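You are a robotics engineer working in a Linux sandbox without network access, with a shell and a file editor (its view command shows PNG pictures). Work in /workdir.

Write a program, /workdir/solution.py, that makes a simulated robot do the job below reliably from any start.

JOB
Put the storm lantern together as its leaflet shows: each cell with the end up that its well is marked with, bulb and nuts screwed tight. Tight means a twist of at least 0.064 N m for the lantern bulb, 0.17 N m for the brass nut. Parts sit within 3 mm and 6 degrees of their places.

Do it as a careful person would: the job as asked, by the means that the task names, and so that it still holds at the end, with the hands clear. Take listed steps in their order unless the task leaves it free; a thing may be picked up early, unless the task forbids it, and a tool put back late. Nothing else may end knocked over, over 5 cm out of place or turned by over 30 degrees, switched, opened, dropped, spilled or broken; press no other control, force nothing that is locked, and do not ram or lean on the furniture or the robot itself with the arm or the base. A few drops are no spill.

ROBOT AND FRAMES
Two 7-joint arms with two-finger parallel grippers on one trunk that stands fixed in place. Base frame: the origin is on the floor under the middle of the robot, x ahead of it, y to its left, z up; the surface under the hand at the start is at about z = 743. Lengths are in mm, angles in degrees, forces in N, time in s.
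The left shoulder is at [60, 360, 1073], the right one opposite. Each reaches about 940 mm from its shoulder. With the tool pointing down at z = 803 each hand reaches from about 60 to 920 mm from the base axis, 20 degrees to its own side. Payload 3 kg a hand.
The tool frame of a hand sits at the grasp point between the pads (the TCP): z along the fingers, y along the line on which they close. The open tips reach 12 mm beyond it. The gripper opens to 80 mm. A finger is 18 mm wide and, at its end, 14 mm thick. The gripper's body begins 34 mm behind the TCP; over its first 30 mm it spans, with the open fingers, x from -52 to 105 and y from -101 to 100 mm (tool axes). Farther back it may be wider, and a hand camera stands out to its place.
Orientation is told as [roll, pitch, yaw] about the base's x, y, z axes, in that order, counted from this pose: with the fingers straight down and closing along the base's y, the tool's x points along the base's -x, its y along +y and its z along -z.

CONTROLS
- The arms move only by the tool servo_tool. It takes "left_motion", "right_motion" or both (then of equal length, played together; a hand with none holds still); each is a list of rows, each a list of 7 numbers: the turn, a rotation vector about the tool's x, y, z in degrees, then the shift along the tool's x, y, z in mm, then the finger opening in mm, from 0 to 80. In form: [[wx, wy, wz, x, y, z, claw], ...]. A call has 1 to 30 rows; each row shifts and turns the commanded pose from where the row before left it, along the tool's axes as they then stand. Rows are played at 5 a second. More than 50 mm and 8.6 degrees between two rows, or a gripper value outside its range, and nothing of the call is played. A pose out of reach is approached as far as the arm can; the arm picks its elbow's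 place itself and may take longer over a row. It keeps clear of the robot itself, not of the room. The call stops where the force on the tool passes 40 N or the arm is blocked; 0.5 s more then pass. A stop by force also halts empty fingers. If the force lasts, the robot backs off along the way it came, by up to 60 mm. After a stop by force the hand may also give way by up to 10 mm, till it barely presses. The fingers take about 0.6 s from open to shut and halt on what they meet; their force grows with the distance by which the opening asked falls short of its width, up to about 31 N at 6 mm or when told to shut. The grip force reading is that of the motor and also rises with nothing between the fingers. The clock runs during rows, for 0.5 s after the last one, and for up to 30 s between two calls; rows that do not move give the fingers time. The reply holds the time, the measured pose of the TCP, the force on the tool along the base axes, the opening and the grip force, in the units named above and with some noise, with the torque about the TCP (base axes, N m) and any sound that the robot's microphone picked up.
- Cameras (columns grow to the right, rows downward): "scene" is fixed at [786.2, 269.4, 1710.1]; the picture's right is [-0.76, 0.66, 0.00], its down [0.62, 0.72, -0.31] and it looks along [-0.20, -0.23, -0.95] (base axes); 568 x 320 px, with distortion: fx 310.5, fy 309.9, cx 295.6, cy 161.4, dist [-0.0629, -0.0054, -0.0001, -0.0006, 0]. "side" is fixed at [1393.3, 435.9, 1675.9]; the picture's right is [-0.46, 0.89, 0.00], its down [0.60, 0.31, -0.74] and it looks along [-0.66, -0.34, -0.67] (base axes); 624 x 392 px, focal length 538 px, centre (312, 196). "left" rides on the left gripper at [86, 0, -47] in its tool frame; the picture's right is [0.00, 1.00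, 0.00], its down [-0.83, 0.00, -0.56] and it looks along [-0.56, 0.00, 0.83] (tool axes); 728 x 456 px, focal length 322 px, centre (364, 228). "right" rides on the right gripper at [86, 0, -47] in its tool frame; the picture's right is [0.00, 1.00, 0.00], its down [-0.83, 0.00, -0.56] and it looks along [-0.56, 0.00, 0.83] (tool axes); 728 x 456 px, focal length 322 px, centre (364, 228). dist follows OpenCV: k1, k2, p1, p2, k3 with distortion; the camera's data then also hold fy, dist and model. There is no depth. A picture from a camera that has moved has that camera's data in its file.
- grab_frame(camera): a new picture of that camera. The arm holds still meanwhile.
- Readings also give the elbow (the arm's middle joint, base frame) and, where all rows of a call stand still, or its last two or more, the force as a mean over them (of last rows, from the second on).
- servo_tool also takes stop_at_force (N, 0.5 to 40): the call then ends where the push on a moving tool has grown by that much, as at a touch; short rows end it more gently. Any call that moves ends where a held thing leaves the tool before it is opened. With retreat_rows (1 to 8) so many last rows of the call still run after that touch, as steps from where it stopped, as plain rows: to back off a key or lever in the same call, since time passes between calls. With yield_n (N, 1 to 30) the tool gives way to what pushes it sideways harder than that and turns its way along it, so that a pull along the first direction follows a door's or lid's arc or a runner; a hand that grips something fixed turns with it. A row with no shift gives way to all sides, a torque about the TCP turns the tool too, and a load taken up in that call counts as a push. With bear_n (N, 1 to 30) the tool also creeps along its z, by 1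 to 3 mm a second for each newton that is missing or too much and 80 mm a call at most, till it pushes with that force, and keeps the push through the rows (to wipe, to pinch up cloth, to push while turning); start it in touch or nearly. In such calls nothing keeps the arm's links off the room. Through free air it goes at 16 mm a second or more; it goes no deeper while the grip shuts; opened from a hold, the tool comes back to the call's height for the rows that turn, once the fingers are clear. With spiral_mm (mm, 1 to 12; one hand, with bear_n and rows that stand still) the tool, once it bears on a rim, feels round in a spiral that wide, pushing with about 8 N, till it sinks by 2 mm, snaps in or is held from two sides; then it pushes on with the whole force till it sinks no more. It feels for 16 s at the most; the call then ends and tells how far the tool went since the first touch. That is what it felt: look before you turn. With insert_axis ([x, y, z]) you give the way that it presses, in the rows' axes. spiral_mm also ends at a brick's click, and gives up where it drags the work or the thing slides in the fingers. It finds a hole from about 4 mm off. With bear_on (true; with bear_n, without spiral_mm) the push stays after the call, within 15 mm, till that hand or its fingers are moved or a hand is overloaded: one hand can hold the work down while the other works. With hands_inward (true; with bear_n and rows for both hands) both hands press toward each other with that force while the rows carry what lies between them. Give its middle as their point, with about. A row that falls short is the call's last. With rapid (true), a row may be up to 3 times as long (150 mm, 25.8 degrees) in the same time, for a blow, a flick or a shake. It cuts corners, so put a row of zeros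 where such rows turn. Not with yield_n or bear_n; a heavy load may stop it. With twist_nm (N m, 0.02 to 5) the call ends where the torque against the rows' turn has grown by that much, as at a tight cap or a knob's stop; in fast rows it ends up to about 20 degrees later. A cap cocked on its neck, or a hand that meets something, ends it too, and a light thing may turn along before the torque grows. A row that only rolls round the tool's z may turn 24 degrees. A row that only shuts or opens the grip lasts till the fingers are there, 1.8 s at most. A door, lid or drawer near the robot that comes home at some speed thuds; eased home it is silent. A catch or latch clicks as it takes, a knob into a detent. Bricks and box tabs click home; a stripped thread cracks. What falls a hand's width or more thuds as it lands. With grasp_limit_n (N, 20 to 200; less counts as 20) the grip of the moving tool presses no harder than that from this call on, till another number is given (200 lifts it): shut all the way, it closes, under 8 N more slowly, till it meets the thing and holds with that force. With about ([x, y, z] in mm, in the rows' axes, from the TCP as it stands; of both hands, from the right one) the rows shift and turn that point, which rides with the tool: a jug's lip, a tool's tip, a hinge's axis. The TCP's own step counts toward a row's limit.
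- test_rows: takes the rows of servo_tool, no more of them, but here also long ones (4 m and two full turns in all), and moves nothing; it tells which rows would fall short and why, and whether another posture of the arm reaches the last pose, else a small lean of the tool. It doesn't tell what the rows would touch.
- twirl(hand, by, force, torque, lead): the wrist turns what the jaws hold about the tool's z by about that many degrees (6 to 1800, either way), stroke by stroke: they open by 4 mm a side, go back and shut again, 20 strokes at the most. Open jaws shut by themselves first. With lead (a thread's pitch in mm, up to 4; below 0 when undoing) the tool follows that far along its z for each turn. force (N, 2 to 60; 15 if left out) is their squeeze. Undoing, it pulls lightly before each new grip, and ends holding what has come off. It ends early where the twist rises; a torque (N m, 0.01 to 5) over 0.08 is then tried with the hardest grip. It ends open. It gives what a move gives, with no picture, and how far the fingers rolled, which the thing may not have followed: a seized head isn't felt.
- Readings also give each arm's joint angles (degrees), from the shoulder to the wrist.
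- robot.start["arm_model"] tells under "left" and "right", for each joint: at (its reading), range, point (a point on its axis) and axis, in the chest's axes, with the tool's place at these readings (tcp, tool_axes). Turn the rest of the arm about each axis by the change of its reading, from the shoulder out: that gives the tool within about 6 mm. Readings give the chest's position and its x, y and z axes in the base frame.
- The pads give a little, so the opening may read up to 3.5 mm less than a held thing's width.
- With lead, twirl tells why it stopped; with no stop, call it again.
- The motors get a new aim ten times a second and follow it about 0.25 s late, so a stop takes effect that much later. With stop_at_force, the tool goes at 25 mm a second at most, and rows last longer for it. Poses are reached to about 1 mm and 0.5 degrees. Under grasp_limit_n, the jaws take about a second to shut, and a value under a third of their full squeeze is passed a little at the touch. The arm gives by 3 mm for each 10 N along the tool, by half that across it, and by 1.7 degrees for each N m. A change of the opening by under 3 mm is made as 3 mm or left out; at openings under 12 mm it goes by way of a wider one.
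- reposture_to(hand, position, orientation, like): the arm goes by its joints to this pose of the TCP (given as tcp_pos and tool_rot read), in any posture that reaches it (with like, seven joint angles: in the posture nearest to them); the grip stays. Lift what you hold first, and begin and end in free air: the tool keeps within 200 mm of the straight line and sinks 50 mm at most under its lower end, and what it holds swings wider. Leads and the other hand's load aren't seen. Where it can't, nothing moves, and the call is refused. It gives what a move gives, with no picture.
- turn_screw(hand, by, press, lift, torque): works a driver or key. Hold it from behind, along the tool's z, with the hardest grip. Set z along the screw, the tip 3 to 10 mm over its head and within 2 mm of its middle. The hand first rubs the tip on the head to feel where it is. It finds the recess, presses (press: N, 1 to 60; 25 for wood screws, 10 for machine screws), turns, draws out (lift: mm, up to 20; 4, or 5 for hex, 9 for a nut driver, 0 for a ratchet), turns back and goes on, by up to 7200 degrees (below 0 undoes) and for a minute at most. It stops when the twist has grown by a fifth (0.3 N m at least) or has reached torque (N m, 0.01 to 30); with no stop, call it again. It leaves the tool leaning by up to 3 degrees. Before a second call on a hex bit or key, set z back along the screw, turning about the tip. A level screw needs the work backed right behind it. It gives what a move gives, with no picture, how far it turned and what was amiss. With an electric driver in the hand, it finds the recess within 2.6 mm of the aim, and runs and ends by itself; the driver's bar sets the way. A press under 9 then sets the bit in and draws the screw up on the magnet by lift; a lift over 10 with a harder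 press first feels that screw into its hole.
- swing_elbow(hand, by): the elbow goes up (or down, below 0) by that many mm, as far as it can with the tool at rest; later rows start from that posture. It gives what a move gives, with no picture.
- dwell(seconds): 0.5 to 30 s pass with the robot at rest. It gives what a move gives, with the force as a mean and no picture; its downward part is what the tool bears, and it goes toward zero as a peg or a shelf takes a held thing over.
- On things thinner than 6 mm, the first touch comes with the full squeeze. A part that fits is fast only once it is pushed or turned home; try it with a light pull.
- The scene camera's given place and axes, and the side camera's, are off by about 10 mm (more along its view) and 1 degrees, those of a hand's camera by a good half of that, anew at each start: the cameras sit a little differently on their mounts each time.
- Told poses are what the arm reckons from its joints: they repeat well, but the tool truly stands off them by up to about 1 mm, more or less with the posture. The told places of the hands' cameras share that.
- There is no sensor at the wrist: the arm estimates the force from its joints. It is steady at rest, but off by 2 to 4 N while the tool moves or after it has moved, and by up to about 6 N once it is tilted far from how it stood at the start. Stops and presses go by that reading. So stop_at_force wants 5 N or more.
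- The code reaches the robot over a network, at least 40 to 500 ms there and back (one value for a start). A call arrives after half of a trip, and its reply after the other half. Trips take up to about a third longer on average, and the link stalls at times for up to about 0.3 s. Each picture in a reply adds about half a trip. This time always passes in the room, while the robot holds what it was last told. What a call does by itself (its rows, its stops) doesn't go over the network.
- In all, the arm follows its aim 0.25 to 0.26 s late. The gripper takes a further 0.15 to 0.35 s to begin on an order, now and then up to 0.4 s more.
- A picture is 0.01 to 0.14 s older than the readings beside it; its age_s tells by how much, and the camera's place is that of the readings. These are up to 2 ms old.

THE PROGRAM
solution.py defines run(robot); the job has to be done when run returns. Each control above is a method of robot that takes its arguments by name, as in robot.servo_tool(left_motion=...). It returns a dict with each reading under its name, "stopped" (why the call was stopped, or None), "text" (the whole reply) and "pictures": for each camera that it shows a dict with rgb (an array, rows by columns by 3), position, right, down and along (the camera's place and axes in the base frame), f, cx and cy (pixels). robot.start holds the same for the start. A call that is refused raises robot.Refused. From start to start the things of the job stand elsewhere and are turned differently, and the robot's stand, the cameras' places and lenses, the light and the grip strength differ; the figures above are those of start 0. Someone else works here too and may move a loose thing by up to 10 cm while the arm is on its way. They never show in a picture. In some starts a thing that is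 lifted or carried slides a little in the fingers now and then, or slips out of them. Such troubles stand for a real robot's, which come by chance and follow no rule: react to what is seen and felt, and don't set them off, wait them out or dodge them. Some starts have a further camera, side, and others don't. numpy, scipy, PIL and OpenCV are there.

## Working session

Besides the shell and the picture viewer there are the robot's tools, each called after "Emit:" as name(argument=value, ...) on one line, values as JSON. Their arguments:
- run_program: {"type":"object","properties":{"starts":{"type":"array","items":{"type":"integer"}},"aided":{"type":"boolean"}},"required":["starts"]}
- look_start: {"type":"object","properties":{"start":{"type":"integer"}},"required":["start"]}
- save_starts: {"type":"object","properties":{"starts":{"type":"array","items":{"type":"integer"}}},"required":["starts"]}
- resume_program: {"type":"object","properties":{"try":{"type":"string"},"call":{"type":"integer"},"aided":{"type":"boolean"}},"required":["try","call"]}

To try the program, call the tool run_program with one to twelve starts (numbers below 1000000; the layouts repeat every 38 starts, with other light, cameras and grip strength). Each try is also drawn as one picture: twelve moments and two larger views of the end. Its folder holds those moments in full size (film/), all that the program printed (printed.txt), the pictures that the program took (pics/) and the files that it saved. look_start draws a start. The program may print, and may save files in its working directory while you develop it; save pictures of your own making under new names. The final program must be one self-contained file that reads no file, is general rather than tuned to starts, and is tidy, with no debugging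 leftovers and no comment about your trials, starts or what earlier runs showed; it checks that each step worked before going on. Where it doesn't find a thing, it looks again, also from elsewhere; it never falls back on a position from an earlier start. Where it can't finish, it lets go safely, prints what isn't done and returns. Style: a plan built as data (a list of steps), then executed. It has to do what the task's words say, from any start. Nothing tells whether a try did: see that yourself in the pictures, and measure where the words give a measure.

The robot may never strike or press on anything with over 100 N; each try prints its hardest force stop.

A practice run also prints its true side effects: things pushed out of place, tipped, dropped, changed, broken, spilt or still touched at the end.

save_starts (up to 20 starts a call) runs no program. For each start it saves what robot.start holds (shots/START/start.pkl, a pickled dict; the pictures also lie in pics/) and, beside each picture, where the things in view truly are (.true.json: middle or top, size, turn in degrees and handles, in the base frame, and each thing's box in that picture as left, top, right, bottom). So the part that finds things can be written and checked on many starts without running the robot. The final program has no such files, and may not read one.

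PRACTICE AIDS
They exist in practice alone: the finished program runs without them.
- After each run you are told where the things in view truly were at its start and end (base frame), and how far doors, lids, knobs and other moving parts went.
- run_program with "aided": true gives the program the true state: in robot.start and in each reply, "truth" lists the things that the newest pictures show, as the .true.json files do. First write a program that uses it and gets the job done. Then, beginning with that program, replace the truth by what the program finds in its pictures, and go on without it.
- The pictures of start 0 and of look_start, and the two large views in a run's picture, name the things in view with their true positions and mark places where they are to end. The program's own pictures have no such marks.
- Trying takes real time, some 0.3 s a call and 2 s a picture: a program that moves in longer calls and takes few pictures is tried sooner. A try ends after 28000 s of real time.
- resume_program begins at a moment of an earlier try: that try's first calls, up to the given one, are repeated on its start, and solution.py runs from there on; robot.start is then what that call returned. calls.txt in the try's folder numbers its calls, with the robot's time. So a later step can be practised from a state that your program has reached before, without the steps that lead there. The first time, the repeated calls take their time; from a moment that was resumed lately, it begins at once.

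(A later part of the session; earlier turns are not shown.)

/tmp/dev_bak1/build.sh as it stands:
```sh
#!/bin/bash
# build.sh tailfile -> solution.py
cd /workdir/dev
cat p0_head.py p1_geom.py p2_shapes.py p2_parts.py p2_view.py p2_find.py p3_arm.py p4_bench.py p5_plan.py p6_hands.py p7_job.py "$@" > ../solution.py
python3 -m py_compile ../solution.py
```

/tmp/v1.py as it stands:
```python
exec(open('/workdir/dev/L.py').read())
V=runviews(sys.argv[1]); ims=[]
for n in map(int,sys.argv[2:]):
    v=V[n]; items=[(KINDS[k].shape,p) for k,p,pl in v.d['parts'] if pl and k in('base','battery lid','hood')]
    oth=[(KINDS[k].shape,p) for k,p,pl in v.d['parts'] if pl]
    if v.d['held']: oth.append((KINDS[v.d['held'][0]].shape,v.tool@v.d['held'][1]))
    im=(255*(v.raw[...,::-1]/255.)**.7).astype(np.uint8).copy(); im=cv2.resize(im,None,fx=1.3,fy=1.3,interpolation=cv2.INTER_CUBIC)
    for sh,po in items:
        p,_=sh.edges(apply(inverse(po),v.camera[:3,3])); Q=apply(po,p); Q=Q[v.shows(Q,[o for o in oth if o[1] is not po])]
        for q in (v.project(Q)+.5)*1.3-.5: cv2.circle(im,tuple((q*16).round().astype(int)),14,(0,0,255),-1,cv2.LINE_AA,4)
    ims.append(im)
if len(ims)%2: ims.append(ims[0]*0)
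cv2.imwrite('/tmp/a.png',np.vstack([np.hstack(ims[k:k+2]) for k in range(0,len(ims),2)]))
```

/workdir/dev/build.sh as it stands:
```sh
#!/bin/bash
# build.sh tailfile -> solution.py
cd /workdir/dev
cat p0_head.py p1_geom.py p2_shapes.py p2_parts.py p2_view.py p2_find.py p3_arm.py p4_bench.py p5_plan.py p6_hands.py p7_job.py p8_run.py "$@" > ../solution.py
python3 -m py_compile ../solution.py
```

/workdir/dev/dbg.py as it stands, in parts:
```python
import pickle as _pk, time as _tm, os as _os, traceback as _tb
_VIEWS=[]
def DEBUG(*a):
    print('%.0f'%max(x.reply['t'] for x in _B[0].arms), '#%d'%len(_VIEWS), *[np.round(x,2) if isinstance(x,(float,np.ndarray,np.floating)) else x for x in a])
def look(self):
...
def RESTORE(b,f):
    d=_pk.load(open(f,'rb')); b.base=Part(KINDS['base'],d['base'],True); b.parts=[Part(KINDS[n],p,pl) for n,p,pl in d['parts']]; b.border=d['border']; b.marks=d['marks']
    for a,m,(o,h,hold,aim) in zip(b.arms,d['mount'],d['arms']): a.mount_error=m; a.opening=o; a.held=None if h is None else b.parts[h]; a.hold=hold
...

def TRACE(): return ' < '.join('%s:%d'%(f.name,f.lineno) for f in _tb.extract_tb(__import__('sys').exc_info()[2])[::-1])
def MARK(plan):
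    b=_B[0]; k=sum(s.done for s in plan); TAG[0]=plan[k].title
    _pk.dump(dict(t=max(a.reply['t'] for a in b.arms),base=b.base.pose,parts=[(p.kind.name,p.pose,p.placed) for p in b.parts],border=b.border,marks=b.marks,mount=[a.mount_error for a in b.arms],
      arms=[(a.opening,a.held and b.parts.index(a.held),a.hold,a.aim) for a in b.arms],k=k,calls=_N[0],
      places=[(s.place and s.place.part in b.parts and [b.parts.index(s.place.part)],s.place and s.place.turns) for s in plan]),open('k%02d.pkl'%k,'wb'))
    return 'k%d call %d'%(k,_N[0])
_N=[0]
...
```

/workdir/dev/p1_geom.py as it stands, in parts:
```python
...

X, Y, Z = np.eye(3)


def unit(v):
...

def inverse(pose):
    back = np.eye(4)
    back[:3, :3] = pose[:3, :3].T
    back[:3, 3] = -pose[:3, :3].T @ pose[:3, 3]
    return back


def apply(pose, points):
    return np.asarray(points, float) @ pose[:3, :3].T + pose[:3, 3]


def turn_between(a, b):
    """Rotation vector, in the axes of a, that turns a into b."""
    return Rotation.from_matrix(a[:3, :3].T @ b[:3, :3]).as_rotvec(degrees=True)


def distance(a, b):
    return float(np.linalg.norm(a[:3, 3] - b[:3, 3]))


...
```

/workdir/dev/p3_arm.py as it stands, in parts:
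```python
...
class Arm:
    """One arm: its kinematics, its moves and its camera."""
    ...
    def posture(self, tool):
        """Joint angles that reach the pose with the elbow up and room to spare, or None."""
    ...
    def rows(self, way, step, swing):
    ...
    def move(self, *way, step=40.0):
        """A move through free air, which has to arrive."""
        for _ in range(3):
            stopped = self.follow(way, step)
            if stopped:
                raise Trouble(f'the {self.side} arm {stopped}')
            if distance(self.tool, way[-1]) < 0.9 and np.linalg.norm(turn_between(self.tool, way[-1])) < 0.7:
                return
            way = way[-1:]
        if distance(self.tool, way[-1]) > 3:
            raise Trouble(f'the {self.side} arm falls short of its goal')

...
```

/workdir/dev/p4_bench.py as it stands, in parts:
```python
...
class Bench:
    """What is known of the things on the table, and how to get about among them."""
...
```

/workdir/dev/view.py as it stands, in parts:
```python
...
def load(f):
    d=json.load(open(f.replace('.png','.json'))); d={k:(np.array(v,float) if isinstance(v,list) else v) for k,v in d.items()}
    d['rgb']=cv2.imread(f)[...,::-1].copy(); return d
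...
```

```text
truly, at the start (base frame, mm): lantern base middle [568.0, -211.0, 829.0], turned 162.0 degrees; lantern cell middle [802.0, 17.0, 774.0], turned 112.0 degrees; lantern cell middle [700.0, 53.0, 774.0], turned 145.0 degrees; lantern cell middle [868.0, -109.0, 774.0], turned 141.0 degrees; lantern cell middle [677.0, -51.0, 774.0], turned -19.0 degrees; battery lid middle [750.0, -236.0, 765.0], turned -126.0 degrees; reflector cone middle [426.0, -48.0, 751.0], turned 69.0 degrees; lantern globe middle [332.0, 28.0, 781.0], turned -165.0 degrees; lantern hood middle [389.0, -182.0, 770.0], turned 180.0 degrees; lantern bulb middle [438.0, 28.0, 758.0], turned -80.0 degrees; brass nut middle [561.0, -26.0, 751.0], turned 89.0 degrees; brass nut middle [543.0, -83.0, 751.0], turned 140.0 degrees; storm lantern leaflet middle [539.0, -476.0, 873.0], turned 174.0 degrees; spinner crank middle [750.0, -664.0, 1028.0], turned to 0.0 degrees (shut 0.0, open 360.0)
truly, at the end (base frame, mm): lantern base middle [568.0, -211.0, 829.0], turned 162.0 degrees; lantern cell middle [554.0, -183.0, 780.0], turned 8.0 degrees; lantern cell middle [597.0, -196.0, 780.0], turned -148.0 degrees; lantern cell middle [582.0, -240.0, 780.0], turned 86.0 degrees; lantern cell middle [539.0, -226.0, 780.0], turned -51.0 degrees; battery lid middle [700.0, -30.0, 765.0], turned 90.0 degrees; reflector cone middle [426.0, -48.0, 751.0], turned 69.0 degrees; lantern globe middle [332.0, 28.0, 781.0], turned -165.0 degrees; lantern hood middle [389.0, -182.0, 770.0], turned 180.0 degrees; lantern bulb middle [438.0, 28.0, 758.0], turned -80.0 degrees; brass nut middle [561.0, -26.0, 751.0], turned 89.0 degrees; brass nut middle [543.0, -83.0, 751.0], turned 140.0 degrees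; storm lantern leaflet middle [539.0, -476.0, 873.0], turned 174.0 degrees
truly, parts that move: spinner crank turns from 0 (shut) to 360 (open) degrees: 0 at the start, 0 to 0 on the way, 0 at the end
[ 0.51 -0.4  -0.42] [ 0.43 -0.6  -0.03] 0.66
436 #59 lantern [-0.09  0.19  0.01] [568.0 -211.6 742.9|t0.2 y161.9] 0.85 4
440 #60 regard cell [ 0.97 -0.   -0.95] [-0.29  0.33 -0.  ] 0.69
440 #60 lantern [-0.07 -0.25  0.34] [568.1 -211.4 743.3|t0.1 y162.0] 0.8 4
441 #61 regard cell [ 0.16 -0.13 -0.04] [-0.39 -0.14 -0.06] 0.68
441 #61 lantern [ 0.22 -0.09 -0.3 ] [567.9 -211.2 743.0|t0.1 y161.9] 0.78 4
447 #61 down 34 stopped in row 8 (right hand): 38.49 [ 1.2  0.8 -0.1]
449 #61 down 22 None 21.59 [ 0.3 -1.4 -0.6]
451 #61 down 18 None 18.19 [ 0.5 -0.8 -0.7]
452 #61 STEP press that cell home k7 call 239
461 #61 press 0.03 [-0.1  0.   0.3]
463 #62 lantern [-0.1   0.34  0.47] [567.9 -211.6 743.5|t0.2 y161.9] 0.81 4
463 #62 inspect cell 0.7 0.81 0.83
463 #62 STEP put on the battery lid k8 call 246
463 #62 route battery lid right [749.7 -235.5 743.0|t0.3 y53.6] 4.98 26.2 False False
468 #63 pick look battery lid [749.9 -235.4 743.3|t0.2 y53.6] 0.78
472 #64 pick look battery lid [750.2 -235.4 743.5|t0.1 y53.6] 0.76
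478 #64 closed battery lid 25.5 24.2 [ 0.8 -0.2 -0.3]
479 #65 regard battery lid [ 0.19 -0.18 -0.08] [ 0.07 -0.01  0.03] 0.66
490 #66 lantern [-1.74  0.33  1.07] [569.5 -212.4 744.5|t0.1 y162.0] 0.67 4
493 #67 regard battery lid [0.04 0.16 0.12] [0.23 0.15 0.27] 0.64
493 #67 lantern [-3.6   1.93 -1.52] [572.3 -215.3 743.0|t0.1 y162.4] 0.41 11
498 #68 regard battery lid [ 0.06 -0.09 -0.1 ] [ 0.11 -0.09  0.07] 0.64
Trouble as I put on the battery lid: the lantern does not show where it stood.
498 #68 TROUBLE sight_lantern:1044 < approach:1534 < enter:1567 < put_in:1611 < attempt:1759
Trouble as I put on the battery lid: the lantern does not show where it stood.
507 #69 TROUBLE sight_lantern:1044 < approach:1528 < enter:1567 < put_in:1611 < attempt:1759
Trouble as I put on the battery lid: the lantern does not show where it stood.
512 #70 TROUBLE sight_lantern:1044 < approach:1528 < enter:1567 < put_in:1611 < attempt:1759
Trouble as I put on the battery lid: the lantern does not show where it stood.
518 #71 TROUBLE sight_lantern:1044 < approach:1528 < enter:1567 < put_in:1611 < attempt:1759
527 #72 regard battery lid [ 0.   -0.27  0.02] [-0.15  0.   -0.06] 0.63
Not done: put on the battery lid; put on the reflector cone; set the bulb in its socket; screw the bulb tight; put on the globe; put on the hood; set the first nut on its rod; run the first nut down; set the second nut on its rod; screw the second nut tight; screw the first nut tight.
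real 770 cpu 51

start 12: the program ran to its end; ended at 418 s after 251 calls; force stops 0; side effects: none; picture: runs/022_start12/film.png
truly, at the start (base frame, mm): lantern base middle [595.0, -105.0, 829.0], turned -79.0 degrees; lantern cell middle [754.0, 96.0, 774.0], turned 81.0 degrees; lantern cell middle [784.0, 180.0, 772.0], turned 158.0 degrees; lantern cell middle [839.0, -17.0, 774.0], turned -52.0 degrees; lantern cell middle [695.0, 38.0, 774.0], turned 155.0 degrees; battery lid middle [733.0, -102.0, 765.0], turned -99.0 degrees; reflector cone middle [485.0, -72.0, 751.0], turned 130.0 degrees; lantern globe middle [332.0, 32.0, 781.0], turned 156.0 degrees; lantern hood middle [355.0, -119.0, 770.0], turned 68.0 degrees; lantern bulb middle [536.0, 101.0, 758.0], turned -166.0 degrees; brass nut middle [459.0, 79.0, 751.0], turned -27.0 degrees; brass nut middle [256.0, 9.0, 751.0], turned 169.0 degrees; storm lantern leaflet middle [613.0, -380.0, 873.0], turned -173.0 degrees; spinner crank middle [700.0, -564.0, 1028.0], turned to 0.0 degrees (shut 0.0, open 360.0); lid middle [880.0, -570.0, 1093.0], turned 80.0 degrees; salad oil bottle middle [880.0, -570.0, 999.0], turned 80.0 degrees
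truly, at the end (base frame, mm): lantern base middle [594.0, -107.0, 829.0], turned -77.0 degrees; lantern cell middle [622.0, -124.0, 780.0], turned 134.0 degrees; lantern cell middle [611.0, -79.0, 780.0], turned 162.0 degrees; lantern cell middle [521.0, 10.0, 774.0], turned -44.0 degrees; lantern cell middle [566.0, -90.0, 780.0], turned 65.0 degrees; battery lid middle [733.0, -102.0, 765.0], turned -99.0 degrees; reflector cone middle [485.0, -72.0, 751.0], turned 130.0 degrees; lantern globe middle [332.0, 32.0, 781.0], turned 156.0 degrees; lantern hood middle [355.0, -119.0, 770.0], turned 68.0 degrees; lantern bulb middle [536.0, 101.0, 758.0], turned -166.0 degrees; brass nut middle [459.0, 79.0, 751.0], turned -27.0 degrees; brass nut middle [256.0, 9.0, 751.0], turned 169.0 degrees; spinner crank middle [700.0, -564.0, 1028.0], turned to 0.0 degrees (shut 0.0, open 360.0); storm lantern leaflet middle [613.0, -380.0, 873.0], turned -173.0 degrees
truly, parts that move: spinner crank turns from 0 (shut) to 360 (open) degrees: 0 at the start, 0 to 0 on the way, 0 at the end
tion: [-0.0, -0.1, 1072.9]
chest axes: [[1.0, 0.0, 0.0], [0.0, 1.0, 0.0], [0.0, 0.0, 1.0]]
stopped in row 3 (right hand): it sank and bears again, or is held from two sides; the commanded pose is now the measured one 2.02 [ -0.8  -0.5 -38.8]
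307 #52 down 2 None 2.02 [ 0.1 -0.1  1.1]
309 #52 STEP press that cell home k5 call 186
316 #52 press -0.06 [-2.2 -0.8 15.9]
319 #53 lantern [0.12 0.25 0.32] [593.9 -106.7 743.4|t0.1 y103.3] 0.82 4
319 #53 inspect cell 0.69 -1.12 0.5
319 #53 STEP put in a cell with its minus end up k6 call 193
319 #53 route cell right [839.4 -16.4 743.6|t0.6 y0.0] 32.33 32.4 True False
324 #54 pick look cell [838.9 -16.0 743.7|t0.4 y0.0] 0.9
328 #55 pick look cell [839.0 -16.1 743.8|t0.3 y0.0] 0.81
333 #55 closed cell 32.9 30.0 [-0.7 -0.6  0.4]
336 #56 regard cell [ 0.08 -0.34 -0.64] [ 0.07  0.08 -0.1 ] 0.86
343 #57 regard cell [ 0.49 -0.12 -0.53] [ 0.05 -0.83 -0.08] 0.82
350 #58 pass [ 0.02 -0.01  1.  ] [0.51 1.05 0.3 ] 0.74
352 #59 pass [ 0.01 -0.01  1.  ] [-0.53 -0.1  -0.13] 0.68
356 #59 closed cell 32.5 29.9 [ 0.5  1.2 -2.1]
359 #60 regard cell [ 0.19 -0.18 -0.34] [-0.46  0.02  0.02] 0.68
373 #61 lantern [-0.78 -0.45  0.26] [594.5 -107.3 743.7|t0.1 y103.0] 0.77 4
376 #62 regard cell [-0.25  0.08  0.5 ] [-0.07 -0.15  0.  ] 0.69
Trouble as I put in a cell with its minus end up: the lantern does not show where it stood.
376 #62 TROUBLE sight_lantern:1044 < approach:1534 < enter:1567 < put_in:1611 < attempt:1759
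Trouble as I put in a cell with its minus end up: the lantern does not show where it stood.
382 #63 TROUBLE sight_lantern:1044 < approach:1528 < enter:1567 < put_in:1611 < attempt:1759
Trouble as I put in a cell with its minus end up: the lantern does not show where it stood.
387 #64 TROUBLE sight_lantern:1044 < approach:1528 < enter:1567 < put_in:1611 < attempt:1759
Trouble as I put in a cell with its minus end up: the lantern does not show where it stood.
392 #65 TROUBLE sight_lantern:1044 < approach:1528 < enter:1567 < put_in:1611 < attempt:1759
405 #66 regard cell [0.17 0.02 0.68] [ 0.19  1.5  -0.01] 0.41
405 #66 regard cell [-0.59 -0.27  4.11] [-0.17 -0.09  0.07] 0.68
Not done: put in a cell with its minus end up; press that cell home; put on the battery lid; put on the reflector cone; set the bulb in its socket; screw the bulb tight; put on the globe; put on the hood; set the first nut on its rod; run the first nut down; set the second nut on its rod; screw the second nut tight; screw the first nut tight.
real 611 cpu 46
```

```bash
cd /workdir/dev; python3 - <<'E'
s=open('dbg.py').read()
s=s.replace("else x for x in a])","else x for x in a],file=_LOG,flush=True)").replace("_VIEWS=[]\n","_VIEWS=[]; _LOG=open('log.txt','w')\n").replace("'#%d'%len(_VIEWS)","'#%d'%(len(_VIEWS)-1)")
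s=s.replace("def TRACE(): return ' < '","def TRACE(): return str(__import__('sys').exc_info()[1])+' @ '+' < '")
open('dbg.py','w').write(s)
E
python3 /tmp/v1.py 022_start1 64 65 66 67
```

```text
(no output)
```

View /tmp/a.png

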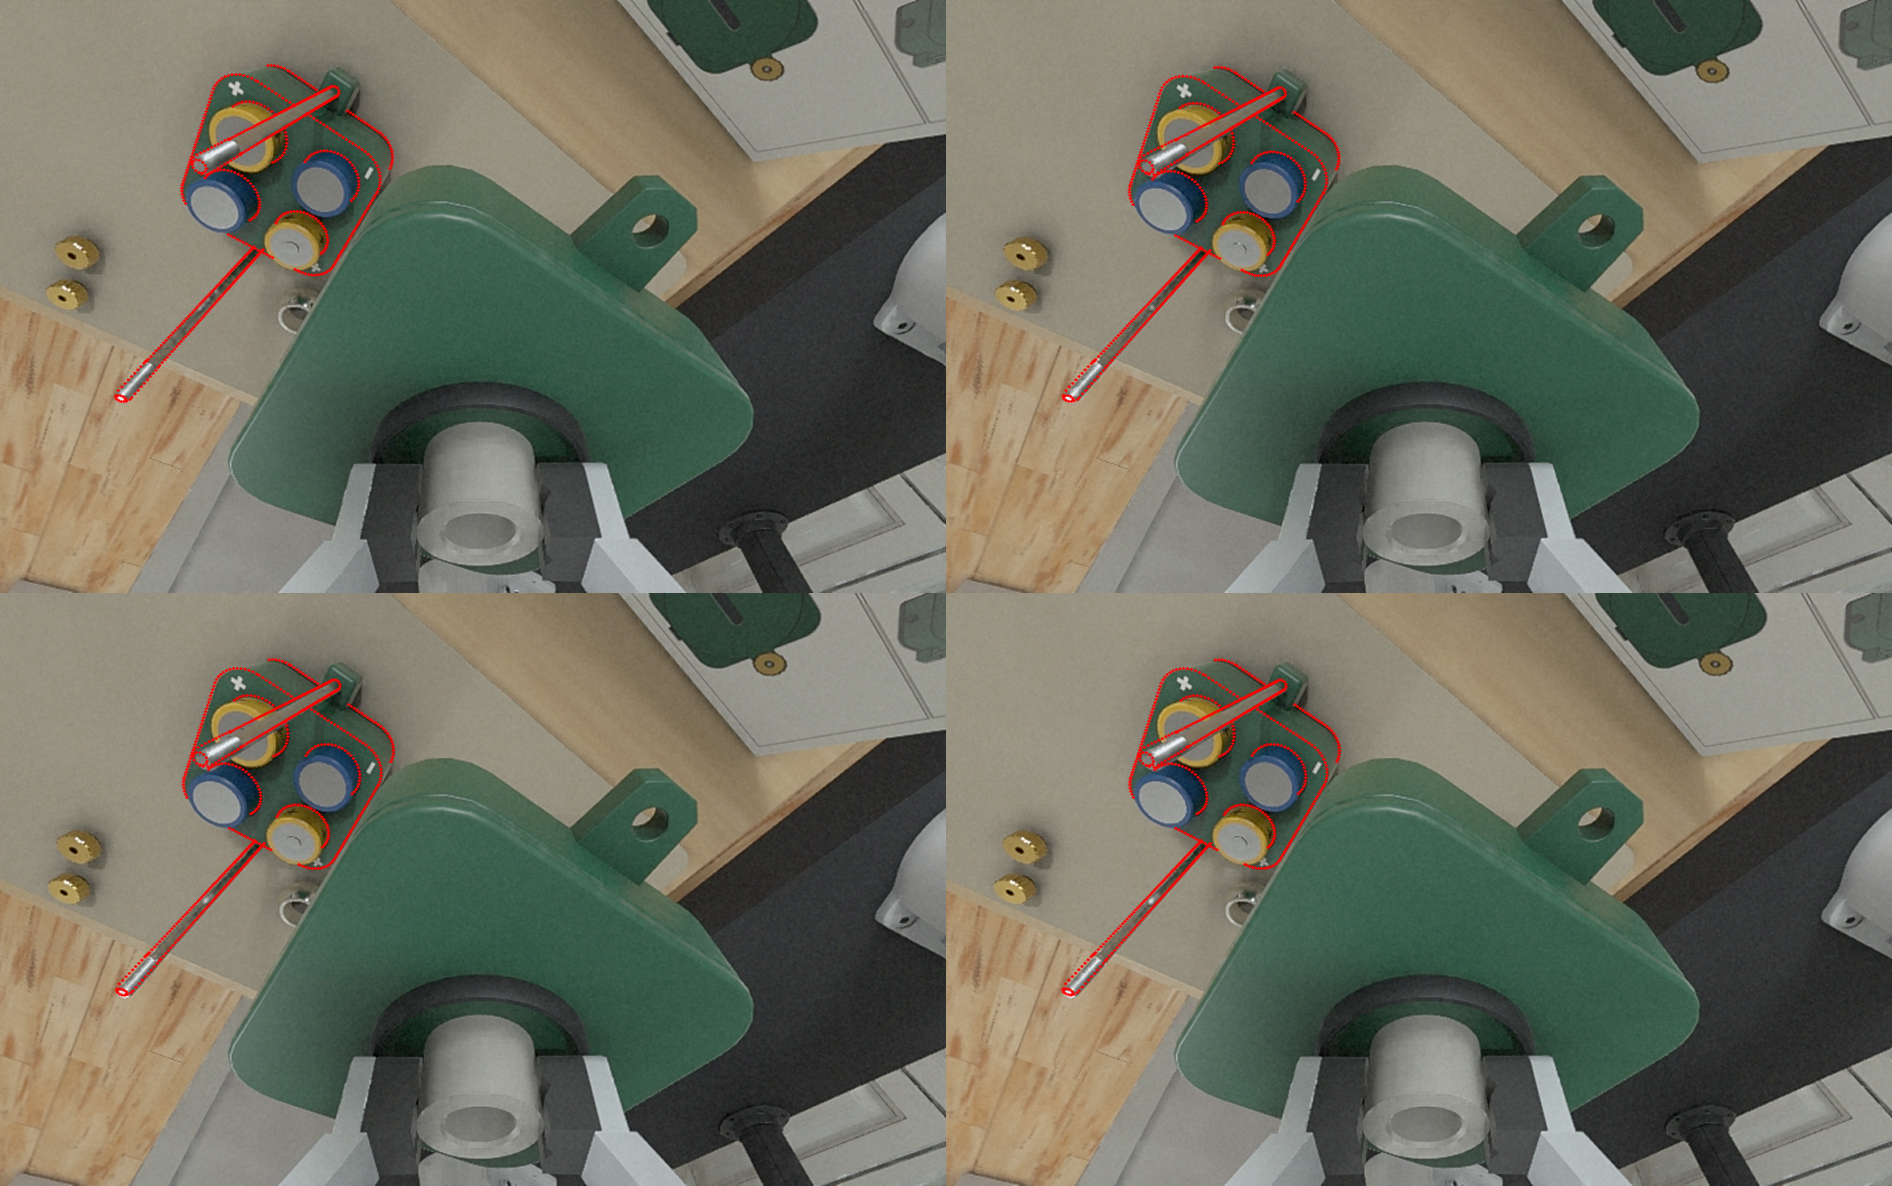

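```bash
cd /workdir/dev; cat > /tmp/v3.py <<'E'
import pickle,numpy as np
for r in ('022_start1','021_start0'):
    V=pickle.load(open(f'/workdir/runs/{r}/views.pkl','rb'))
    print(r,['%.0e'%np.abs(v['parts'][0][1][:3,:3]@v['parts'][0][1][:3,:3].T-np.eye(3)).max() for v in V if v['parts']][::4 if r[2]=='2' else 1])
E
python3 /tmp/v3.py; cd ../runs; for s in 7 10; do grep -B1 -m1 "falls short" 022_start$s/printed.txt | head -2; done; grep -h "CALL\|TROUBLE\|not conf\|search\|spiral" -B0 022_start*/printed.txt | grep -v "sight_lantern\|withdraw" | cut -c1-170; grep -h survey 022_start*/printed.txt | cut -c1-330
```

```text
022_start1 ['1e-16', '1e-16', '1e-16', '1e-16', '1e-16', '1e-17', '4e-14', '2e-13', '2e-13', '5e-11', '3e-10', '3e-10', '4e-07', '4e-07', '2e-06', '5e-04', '6e-03']
021_start0 ['2e-04', '2e-04', '2e-04', '2e-04', '5e-04', '5e-04', '5e-04', '5e-04', '2e-03', '5e-03']
416 #62 route battery lid right [790.4 -35.9 742.5|t0.1 y0.8] 8.04 26.2 False True
Trouble as I put on the battery lid: the right arm falls short of its goal.
154 #27 route cell right [411.8 206.9 744.0|t0.4 y0.0] 11.03 32.4 False False
Trouble as I put in a cell with its plus end up: the right arm falls short of its goal.
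378 #58 TROUBLE pick:1384 < fetch:1464 < enter:1562 < put_in:1611 < attempt:1759
--
--
--
--
155 #29 CALL 90 servo_tool stopped in row 4 (left hand): the held thing left the tool; the commanded pose is now the measured one []
--
156 #29 TROUBLE move:818 < pick:1386 < fetch:1464 < enter:1562 < put_in:1611 < attempt:1759
166 #32 search cell 170 [('[715.9 118.9 743.2|t0.5 y0.0]', 0.869697795881936)]
--
--
--
--
--
167 #27 TROUBLE move:823 < travel:925 < go:941 < pick:1370 < fetch:1464 < enter:1562 < put_in:1611 < attempt:1759
--
--
--
--
--
--
--
--
390 #54 TROUBLE move:823 < pass_on:1417 < fetch:1467 < enter:1562 < put_in:1611 < attempt:1759
--
--
--
--
--
113 #22 CALL 56 servo_tool stopped in row 4 (left hand): the held thing left the tool; the commanded pose is now the measured one []
--
114 #22 TROUBLE move:818 < pick:1386 < fetch:1464 < enter:1562 < put_in:1611 < attempt:1759
123 #25 search cell 170 [('[696.3 41.3 743.4|t0.7 y0.0]', 0.8655983544509028)]
--
287 #49 TROUBLE put_in:1616 < attempt:1759
--
302 #52 CALL 184 servo_tool stopped in row 3 (right hand): it sank and bears again, or is held from two sides; the commanded pose is now the measured one []
306 #52 spiral 0, -300.0]
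--
--
--
--
--
248 #44 CALL 154 servo_tool stopped in row 3 (right hand): it sank and bears again, or is held from two sides; the commanded pose is now the measured one []
252 #44 spiral 0.0, -250.0]
--
--
--
--
401 #65 CALL 249 servo_tool stopped in row 6 (right hand): the held thing left the tool; the commanded pose is now the measured one ['heard: thud']
--
402 #65 TROUBLE move:818 < put_down:1440 < retire:1496 < attempt:1759
415 #68 search battery lid 170 [('[701.1 -48.6 743.2|t0.1 y149.3]', 0.8274521672411368)]
--
372 #58 CALL 221 servo_tool stopped in row 1 (right hand): the force on the tool passed its limit at 40 N (the readings are from after the stop); the commanded pose is no
--
373 #58 CALL 222 servo_tool stopped in row 2 (right hand): the held thing left the tool; the commanded pose is now the measured one []
--
374 #58 TROUBLE move:818 < pick:1386 < fetch:1464 < enter:1562 < put_in:1611 < attempt:1759
--
--
--
--
282 #48 CALL 181 servo_tool stopped in row 6 (left hand): the held thing left the tool; the commanded pose is now the measured one ['heard: thud']
--
284 #48 TROUBLE move:818 < pick:1388 < fetch:1464 < enter:1562 < put_in:1611 < attempt:1759
297 #51 search cell 170 [('[901.1 60.0 742.6|t0.2 y-0.0]', 0.8797576115310097)]
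--
--
--
--
--
171 #33 CALL 100 servo_tool stopped in row 3 (left hand): it sank and bears again, or is held from two sides; the commanded pose is now the measured one []
176 #33 spiral [230.0, -150.0]
--
211 #36 CALL 122 servo_tool stopped in row 4 (right hand): the held thing left the tool; the commanded pose is now the measured one []
--
212 #36 TROUBLE move:818 < pick:1386 < fetch:1464 < enter:1562 < put_in:1611 < attempt:1759
221 #39 search cell 170 [('[792.0 -113.7 744.2|t0.7 y0.0]', 0.9338490446484112)]
--
399 #63 TROUBLE close_on:1352 < pick:1385 < fetch:1464 < enter:1562 < put_in:1611 < attempt:1759
--
408 #64 not confirmed battery lid [785.9 -12.2 742.1|t0.4 y1.1] [787.4 -12.0 742.1|t0.4 y1.9] 0.07
--
423 #67 search battery lid 170 [('[800.5 -63.1 742.4|t0.0 y-1.4]', 0.8303997414035014)]
--
--
--
--
--
--
--
--
178 #29 TROUBLE close_on:1352 < pick:1385 < fetch:1464 < enter:1562 < put_in:1611 < attempt:1759
--
185 #30 not confirmed cell [804.6 118.9 744.3|t0.4 y-0.0] [804.3 118.3 744.3|t1.5 y0.0] 0.03
--
194 #33 search cell 170 [('[741.5 171.8 743.0|t0.3 y0.0]', 0.8144658826695507)]
--
426 #62 TROUBLE move:823 < travel:925 < go:941 < pick:1370 < fetch:1464 < enter:1562 < put_in:1611 < attempt:1759
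--
--
--
--
--
--
--
--
--
--
--
80 #20 survey [1, -1, 1, -1] [562.5 -33.7 742.9|t0.0 y106.9] [(' lid', 0.69), ('hood', 0.73), ('lobe', 0.75), ('cell', 0.87), ('cell', 0.87), ('cell', 0.85), ('cell', 0.8), ('bulb', 0.84), ('cone', 0.89), (' nut', 0.91), (' nut', 0.8), ('tand', 0.9)]
78 #20 survey [1, -1, 1, -1] [532.0 -87.7 743.4|t0.0 y92.4] [(' lid', 0.81), ('hood', 0.8), ('lobe', 0.78), ('cell', 0.89), ('cell', 0.88), ('cell', 0.88), ('cell', 0.82), ('bulb', 0.84), ('cone', 0.8), (' nut', 0.77), (' nut', 0.77), ('tand', 0.91)]
80 #20 survey [1, -1, 1, -1] [535.4 -57.9 743.1|t0.1 y103.6] [(' lid', 0.84), ('hood', 0.88), ('lobe', 0.51), ('cell', 0.8), ('cell', 0.8), ('cell', 0.79), ('cell', 0.73), ('bulb', 0.83), ('cone', 0.65), (' nut', 0.83), (' nut', 0.75), ('tand', 0.83)]
92 #20 survey [1, -1, 1, -1] [567.6 -211.5 743.0|t0.0 y161.7] [(' lid', 0.76), ('hood', 0.8), ('lobe', 0.57), ('cell', 0.87), ('cell', 0.83), ('cell', 0.81), ('cell', 0.8), ('bulb', 0.78), ('cone', 0.7), (' nut', 0.8), (' nut', 0.76), ('tand', 0.9)]
80 #20 survey [1, -1, 1, -1] [594.9 -104.7 743.1|t0.0 y100.6] [(' lid', 0.81), ('hood', 0.81), ('lobe', 0.58), ('cell', 0.91), ('cell', 0.87), ('cell', 0.87), ('cell', 0.79), ('bulb', 0.8), ('cone', 0.85), (' nut', 0.9), (' nut', 0.9), ('tand', 0.87)]
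76 #20 survey [1, -1, 1, -1] [499.1 -63.1 742.9|t0.0 y163.4] [(' lid', 0.81), ('hood', 0.87), ('lobe', 0.79), ('cell', 0.9), ('cell', 0.89), ('cell', 0.89), ('cell', 0.86), ('bulb', 0.9), ('cone', 0.81), (' nut', 0.88), (' nut', 0.81), ('tand', 0.91)]
82 #20 survey [1, -1, 1, -1] [501.2 -125.3 742.6|t0.1 y0.3] [(' lid', 0.82), ('hood', 0.78), ('lobe', 0.62), ('cell', 0.9), ('cell', 0.88), ('cell', 0.87), ('cell', 0.86), ('bulb', 0.85), ('cone', 0.86), (' nut', 0.85), (' nut', 0.84), ('tand', 0.92)]
78 #20 survey [1, -1, 1, -1] [620.4 -123.9 742.3|t0.1 y67.3] [(' lid', 0.83), ('hood', 0.86), ('lobe', 0.65), ('cell', 0.9), ('cell', 0.87), ('cell', 0.86), ('cell', 0.85), ('bulb', 0.83), ('cone', 0.8), (' nut', 0.86), (' nut', 0.81), ('tand', 0.9)]
77 #20 survey [1, -1, 1, -1] [612.0 -52.1 742.1|t0.1 y3.8] [(' lid', 0.81), ('hood', 0.84), ('lobe', 0.7), ('cell', 0.9), ('cell', 0.9), ('cell', 0.9), ('cell', 0.87), ('bulb', 0.86), ('cone', 0.85), (' nut', 0.85), (' nut', 0.52), ('tand', 0.87)]
73 #20 survey [1, -1, 1, -1] [578.0 -147.7 743.0|t0.0 y121.6] [(' lid', 0.82), ('hood', 0.8), ('lobe', 0.73), ('cell', 0.89), ('cell', 0.88), ('cell', 0.88), ('cell', 0.82), ('bulb', 0.85), ('cone', 0.8), (' nut', 0.86), (' nut', 0.85), ('tand', 0.9)]
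92 #20 survey [1, -1, 1, -1] [641.6 -24.8 743.0|t0.2 y88.9] [(' lid', 0.77), ('hood', 0.79), ('lobe', 0.67), ('cell', 0.87), ('cell', 0.86), ('cell', 0.86), ('cell', 0.82), ('bulb', 0.87), ('cone', 0.79), (' nut', 0.84), (' nut', 0.79), ('tand', 0.88)]
81 #20 survey [1, -1, 1, -1] [618.0 81.9 743.0|t0.1 y174.1] [(' lid', 0.84), ('hood', 0.86), ('lobe', 0.6), ('cell', 0.89), ('cell', 0.88), ('cell', 0.83), ('cell', 0.72), ('bulb', 0.87), ('cone', 0.79), (' nut', 0.87), (' nut', 0.85), ('tand', 0.92)]
```

```bash
cd /workdir/dev; python3 - <<'E'
s=open('p1_geom.py').read()
i=s.index("def inverse("); j=s.index("def apply(")
s=s[:i]+s[j:]
s=s.replace("X, Y, Z = np.eye(3)\n","X, Y, Z = np.eye(3)\ninverse = np.linalg.inv\n")
open('p1_geom.py','w').write(s)
import cv2,numpy as np,glob
ims=[cv2.imread(sorted(glob.glob(f'/workdir/runs/022_start{s}/film/*.png'))[-1]) for s in (7,10)]
cv2.imwrite('/tmp/a.png',np.hstack([cv2.resize(i,None,fx=1.5,fy=1.5) for i in ims]))
E
sed -n 72,82p ../runs/022_start10/calls.txt; sed -n 221,230p ../runs/022_start7/calls.txt; grep -B8 -A8 "pass_on:1417" ../runs/022_start11/printed.txt | cut -c1-140; cat ../runs/022_start11/calls.txt | awk '$2>376 && $2<396'
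```

```text
72 152.3 s servo_tool
73 153.5 s servo_tool
74 153.7 s grab_frame
75 159.5 s servo_tool
76 164.7 s servo_tool
77 165.6 s servo_tool
78 167.4 s servo_tool
79 169.1 s dwell
80 170.1 s servo_tool
81 171.0 s servo_tool
82 172.0 s servo_tool
221 416.2 s servo_tool
222 416.6 s grab_frame
223 424.2 s servo_tool
224 425.2 s servo_tool
225 426.3 s servo_tool
226 428.1 s dwell
227 429.2 s servo_tool
228 430.2 s servo_tool
229 431.2 s servo_tool
230 433.0 s dwell
347 #49 route cell left [700.0 -10.0 743.0|t0.0 y30.0] 28.64 32.4 True False
360 #50 pick look cell [700.3 -9.5 743.4|t0.9 y30.0] 0.84
364 #51 pick look cell [700.2 -9.7 743.7|t0.7 y30.0] 0.82
370 #51 closed cell 32.3 23.8 [ 1.5 -0.2  2.1]
372 #52 regard cell [-0.09 -0.17 -0.16] [ 0.65 -0.23 -0.02] 0.82
380 #53 regard cell [-0.5  -0.01  0.33] [ 0.08  0.32 -0.  ] 0.74
387 #54 pass [0.01 0.   1.  ] [-0.45 -0.49 -0.29] 0.79
Trouble as I put in a cell with its minus end up: the right arm falls short of its goal.
390 #54 TROUBLE move:823 < pass_on:1417 < fetch:1467 < enter:1562 < put_in:1611 < attempt:1759
404 #55 regard cell [-0.08 -0.    0.1 ] [-0.12  0.08  0.  ] 0.75
410 #56 pass [0.01 0.   1.  ] [-0.45 -0.09  0.01] 0.79
412 #57 pass [ 0.01 -0.01  1.  ] [0.19 0.11 0.04] 0.75
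418 #57 closed cell 32.3 24.0 [ 2.6  1.1 -2.7]
421 #58 regard cell [ 0.51 -0.4  -0.42] [ 0.43 -0.6  -0.03] 0.66
436 #59 lantern [-0.09  0.19  0.01] [568.0 -211.6 742.9|t0.2 y161.9] 0.85 4
440 #60 regard cell [ 0.97 -0.   -0.95] [-0.29  0.33 -0.  ] 0.69
440 #60 lantern [-0.07 -0.25  0.34] [568.1 -211.4 743.3|t0.1 y162.0] 0.8 4
198 379.3 s servo_tool
199 380.4 s servo_tool
200 380.7 s grab_frame
201 385.1 s servo_tool
202 386.7 s servo_tool
203 387.0 s grab_frame
204 388.4 s servo_tool
205 389.5 s servo_tool
206 390.5 s servo_tool
207 392.2 s dwell
208 394.2 s servo_tool
209 395.4 s servo_tool
```

View /tmp/a.png

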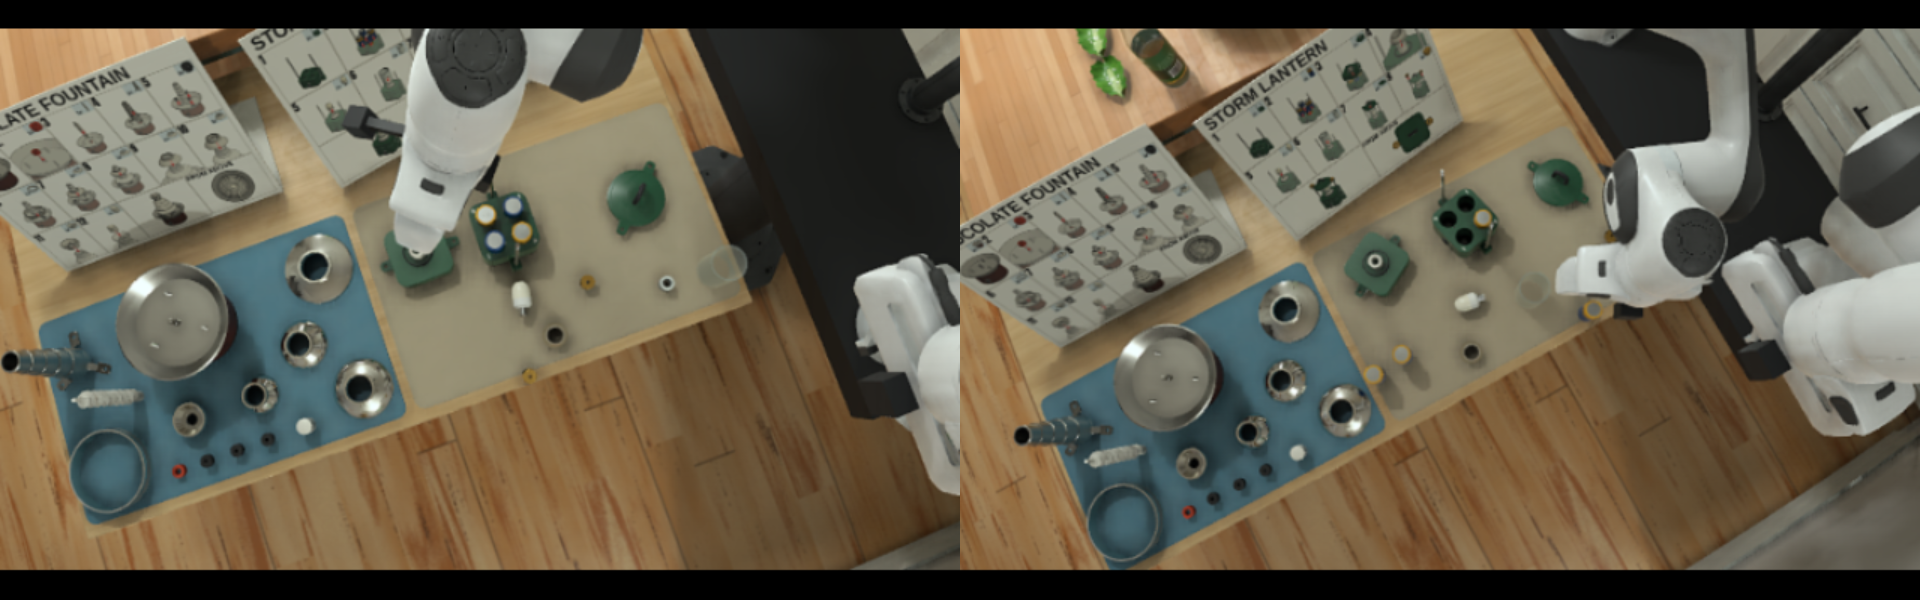

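```bash
cd /workdir/dev; cat > res.py <<'E'

def RESUME(run,k):
    global build_plan
    f='/workdir/runs/%s/k%02d.pkl'%(run,k); d=_pk.load(open(f,'rb')); _K[0]=k; _N[0]=d['calls']; bp=build_plan
    def clean(p):
        q=p.copy(); q[:3,:3]=Rotation.from_matrix(p[:3,:3]).as_matrix(); return q
    def survey(b):
        RESTORE(b,f)
        for p in [b.base,*b.parts]: p.pose=clean(p.pose)
    def plan(marks):
        pl=bp(marks)
        for s,(i,t) in zip(pl,d['places']):
            if i: s.place.part=_B[0].parts[i[0]]; s.place.turns=t
        return pl[k:]
    Bench.survey=survey; build_plan=plan
E
python3 - <<'E'
s=open('dbg.py').read()
s=s.replace("open('k%02d.pkl'%k,'wb'))\n    return 'k%d call %d'%(k,_N[0])","open('k%02d.pkl'%(k+_K[0]),'wb'))\n    return 'k%d call %d'%(k+_K[0],_N[0])\n_K=[0]")
s=s.replace("places=[(s.place","places=[(0,0)]*_K[0]+[(s.place")
open('dbg.py','w').write(s)
s=open('p3_arm.py').read()
s=s.replace("""        if distance(self.tool, way[-1]) > 3:
""","""        DEBUG('short', self.side, (way[-1] - self.tool)[:3, 3], turn_between(self.tool, way[-1]), self.joints, self.posture(way[-1]), self.reply['text'].split('chest axes')[1][50:])
        if distance(self.tool, way[-1]) > 3:
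""")
open('p3_arm.py','w').write(s)
E
cat > t5.py <<'E'
RESUME('022_start7',8)
_mv=Arm.move
def mv(s,*way,step=40.):
    t=s.robot.test_rows(**{s.side+'_motion':s.rows(way,step,8.)[:30]}); print(len(way),s.joints,t['text'][:600])
    try: _mv(s,*way,step=step)
    finally: print(s.reply['text'].split('chest axes')[1][50:], s.joints)
    if len(way)>3: raise SystemError
Arm.move=mv
def attempt(robot,hands,title,action,*a):
    action(*a); return True
E
./build.sh dbg.py res.py t5.py
```

```text
(no output)
```

Emit:
resume_program(try="022_start7", call=221)

```text
start 7: the program ran to its end; ended at 427 s after 4 calls; force stops 0; side effects: none; picture: runs/023_start7/film.png
truly, at the start (base frame, mm): lantern base middle [642.0, -23.0, 829.0], turned -91.0 degrees; lantern cell middle [868.0, 191.0, 774.0], turned -134.0 degrees; lantern cell middle [805.0, 120.0, 774.0], turned -44.0 degrees; lantern cell middle [872.0, 76.0, 774.0], turned 80.0 degrees; lantern cell middle [737.0, 110.0, 774.0], turned -66.0 degrees; battery lid middle [791.0, -37.0, 765.0], turned -179.0 degrees; reflector cone middle [623.0, 173.0, 751.0], turned 178.0 degrees; lantern globe middle [328.0, 161.0, 781.0], turned -179.0 degrees; lantern hood middle [408.0, -2.0, 770.0], turned -134.0 degrees; lantern bulb middle [655.0, 97.0, 758.0], turned -102.0 degrees; brass nut middle [686.0, 221.0, 750.0], turned 33.0 degrees; brass nut middle [540.0, 108.0, 751.0], turned 137.0 degrees; storm lantern leaflet middle [696.0, -329.0, 873.0], turned -169.0 degrees; spinner crank middle [750.0, -514.0, 1028.0], turned to 0.0 degrees (shut 0.0, open 360.0)
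truly, at the end (base frame, mm): lantern base middle [642.0, -23.0, 829.0], turned -91.0 degrees; lantern cell middle [666.0, -1.0, 780.0], turned 18.0 degrees; lantern cell middle [665.0, -47.0, 780.0], turned -7.0 degrees; lantern cell middle [619.0, -45.0, 780.0], turned 133.0 degrees; lantern cell middle [620.0, 0.0, 780.0], turned -168.0 degrees; battery lid middle [791.0, -37.0, 765.0], turned -179.0 degrees; reflector cone middle [623.0, 173.0, 751.0], turned 178.0 degrees; lantern globe middle [328.0, 161.0, 781.0], turned -179.0 degrees; lantern hood middle [408.0, -2.0, 770.0], turned -134.0 degrees; lantern bulb middle [655.0, 97.0, 758.0], turned -102.0 degrees; brass nut middle [686.0, 221.0, 750.0], turned 33.0 degrees; brass nut middle [540.0, 108.0, 751.0], turned 137.0 degrees; largest tier middle [965.0, -73.0, 756.0], turned 180.0 degrees; storm lantern leaflet middle [696.0, -329.0, 873.0], turned -169.0 degrees; large tier middle [957.0, 147.0, 756.0], turned 180.0 degrees; small tier middle [1031.0, 43.0, 756.0], turned 180.0 degrees
truly, parts that move: spinner crank turns from 0 (shut) to 360 (open) degrees: 0 at the start, 0 to 0 on the way, 0 at the end
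6 [ 152.9  -50.6 -109.1  101.2  -52.2   68.6  -79.1] right hand would fall short: row 5 (row 5: joint 1 at its end (1 is at the shoulder); short by 38.0 mm and 4.0 degrees; another posture of the arm reaches the last pose)
0]] [163.6 -80.5 -90.1  75.3 -91.8  92.4 -85.3]
ne 1606, in put_in
    arm, drop = self.enter(place)
                ~~~~~~~~~~^^^^^^^
  File "solution.py", line 1557, in enter
    arm = self.hands.fetch(place)
  File "solution.py", line 1459, in fetch
    if not self.pick(route.part, route.grasp):
           ~~~~~~~~~^^^^^^^^^^^^^^^^^^^^^^^^^
  File "solution.py", line 1365, in pick
    bench.go(arm, raised(arm, tool(LOOKOUT)))
    ~~~~~~~~^^^^^^^^^^^^^^^^^^^^^^^^^^^^^^^^^
  File "solution.py", line 936, in go
    self.travel(arm, goal)
    ~~~~~~~~~~~^^^^^^^^^^^
  File "solution.py", line 920, in travel
    return arm.move(a, *way, goal)
           ~~~~~~~~^^^^^^^^^^^^^^^
  File "solution.py", line 1856, in mv
    try: _mv(s,*way,step=step)
         ~~~^^^^^^^^^^^^^^^^^^
  File "solution.py", line 818, in move
    raise Trouble(f'the {self.side} arm falls short of its goal')
<run_path>.Trouble: the right arm falls short of its goal

real 15 cpu 7
```

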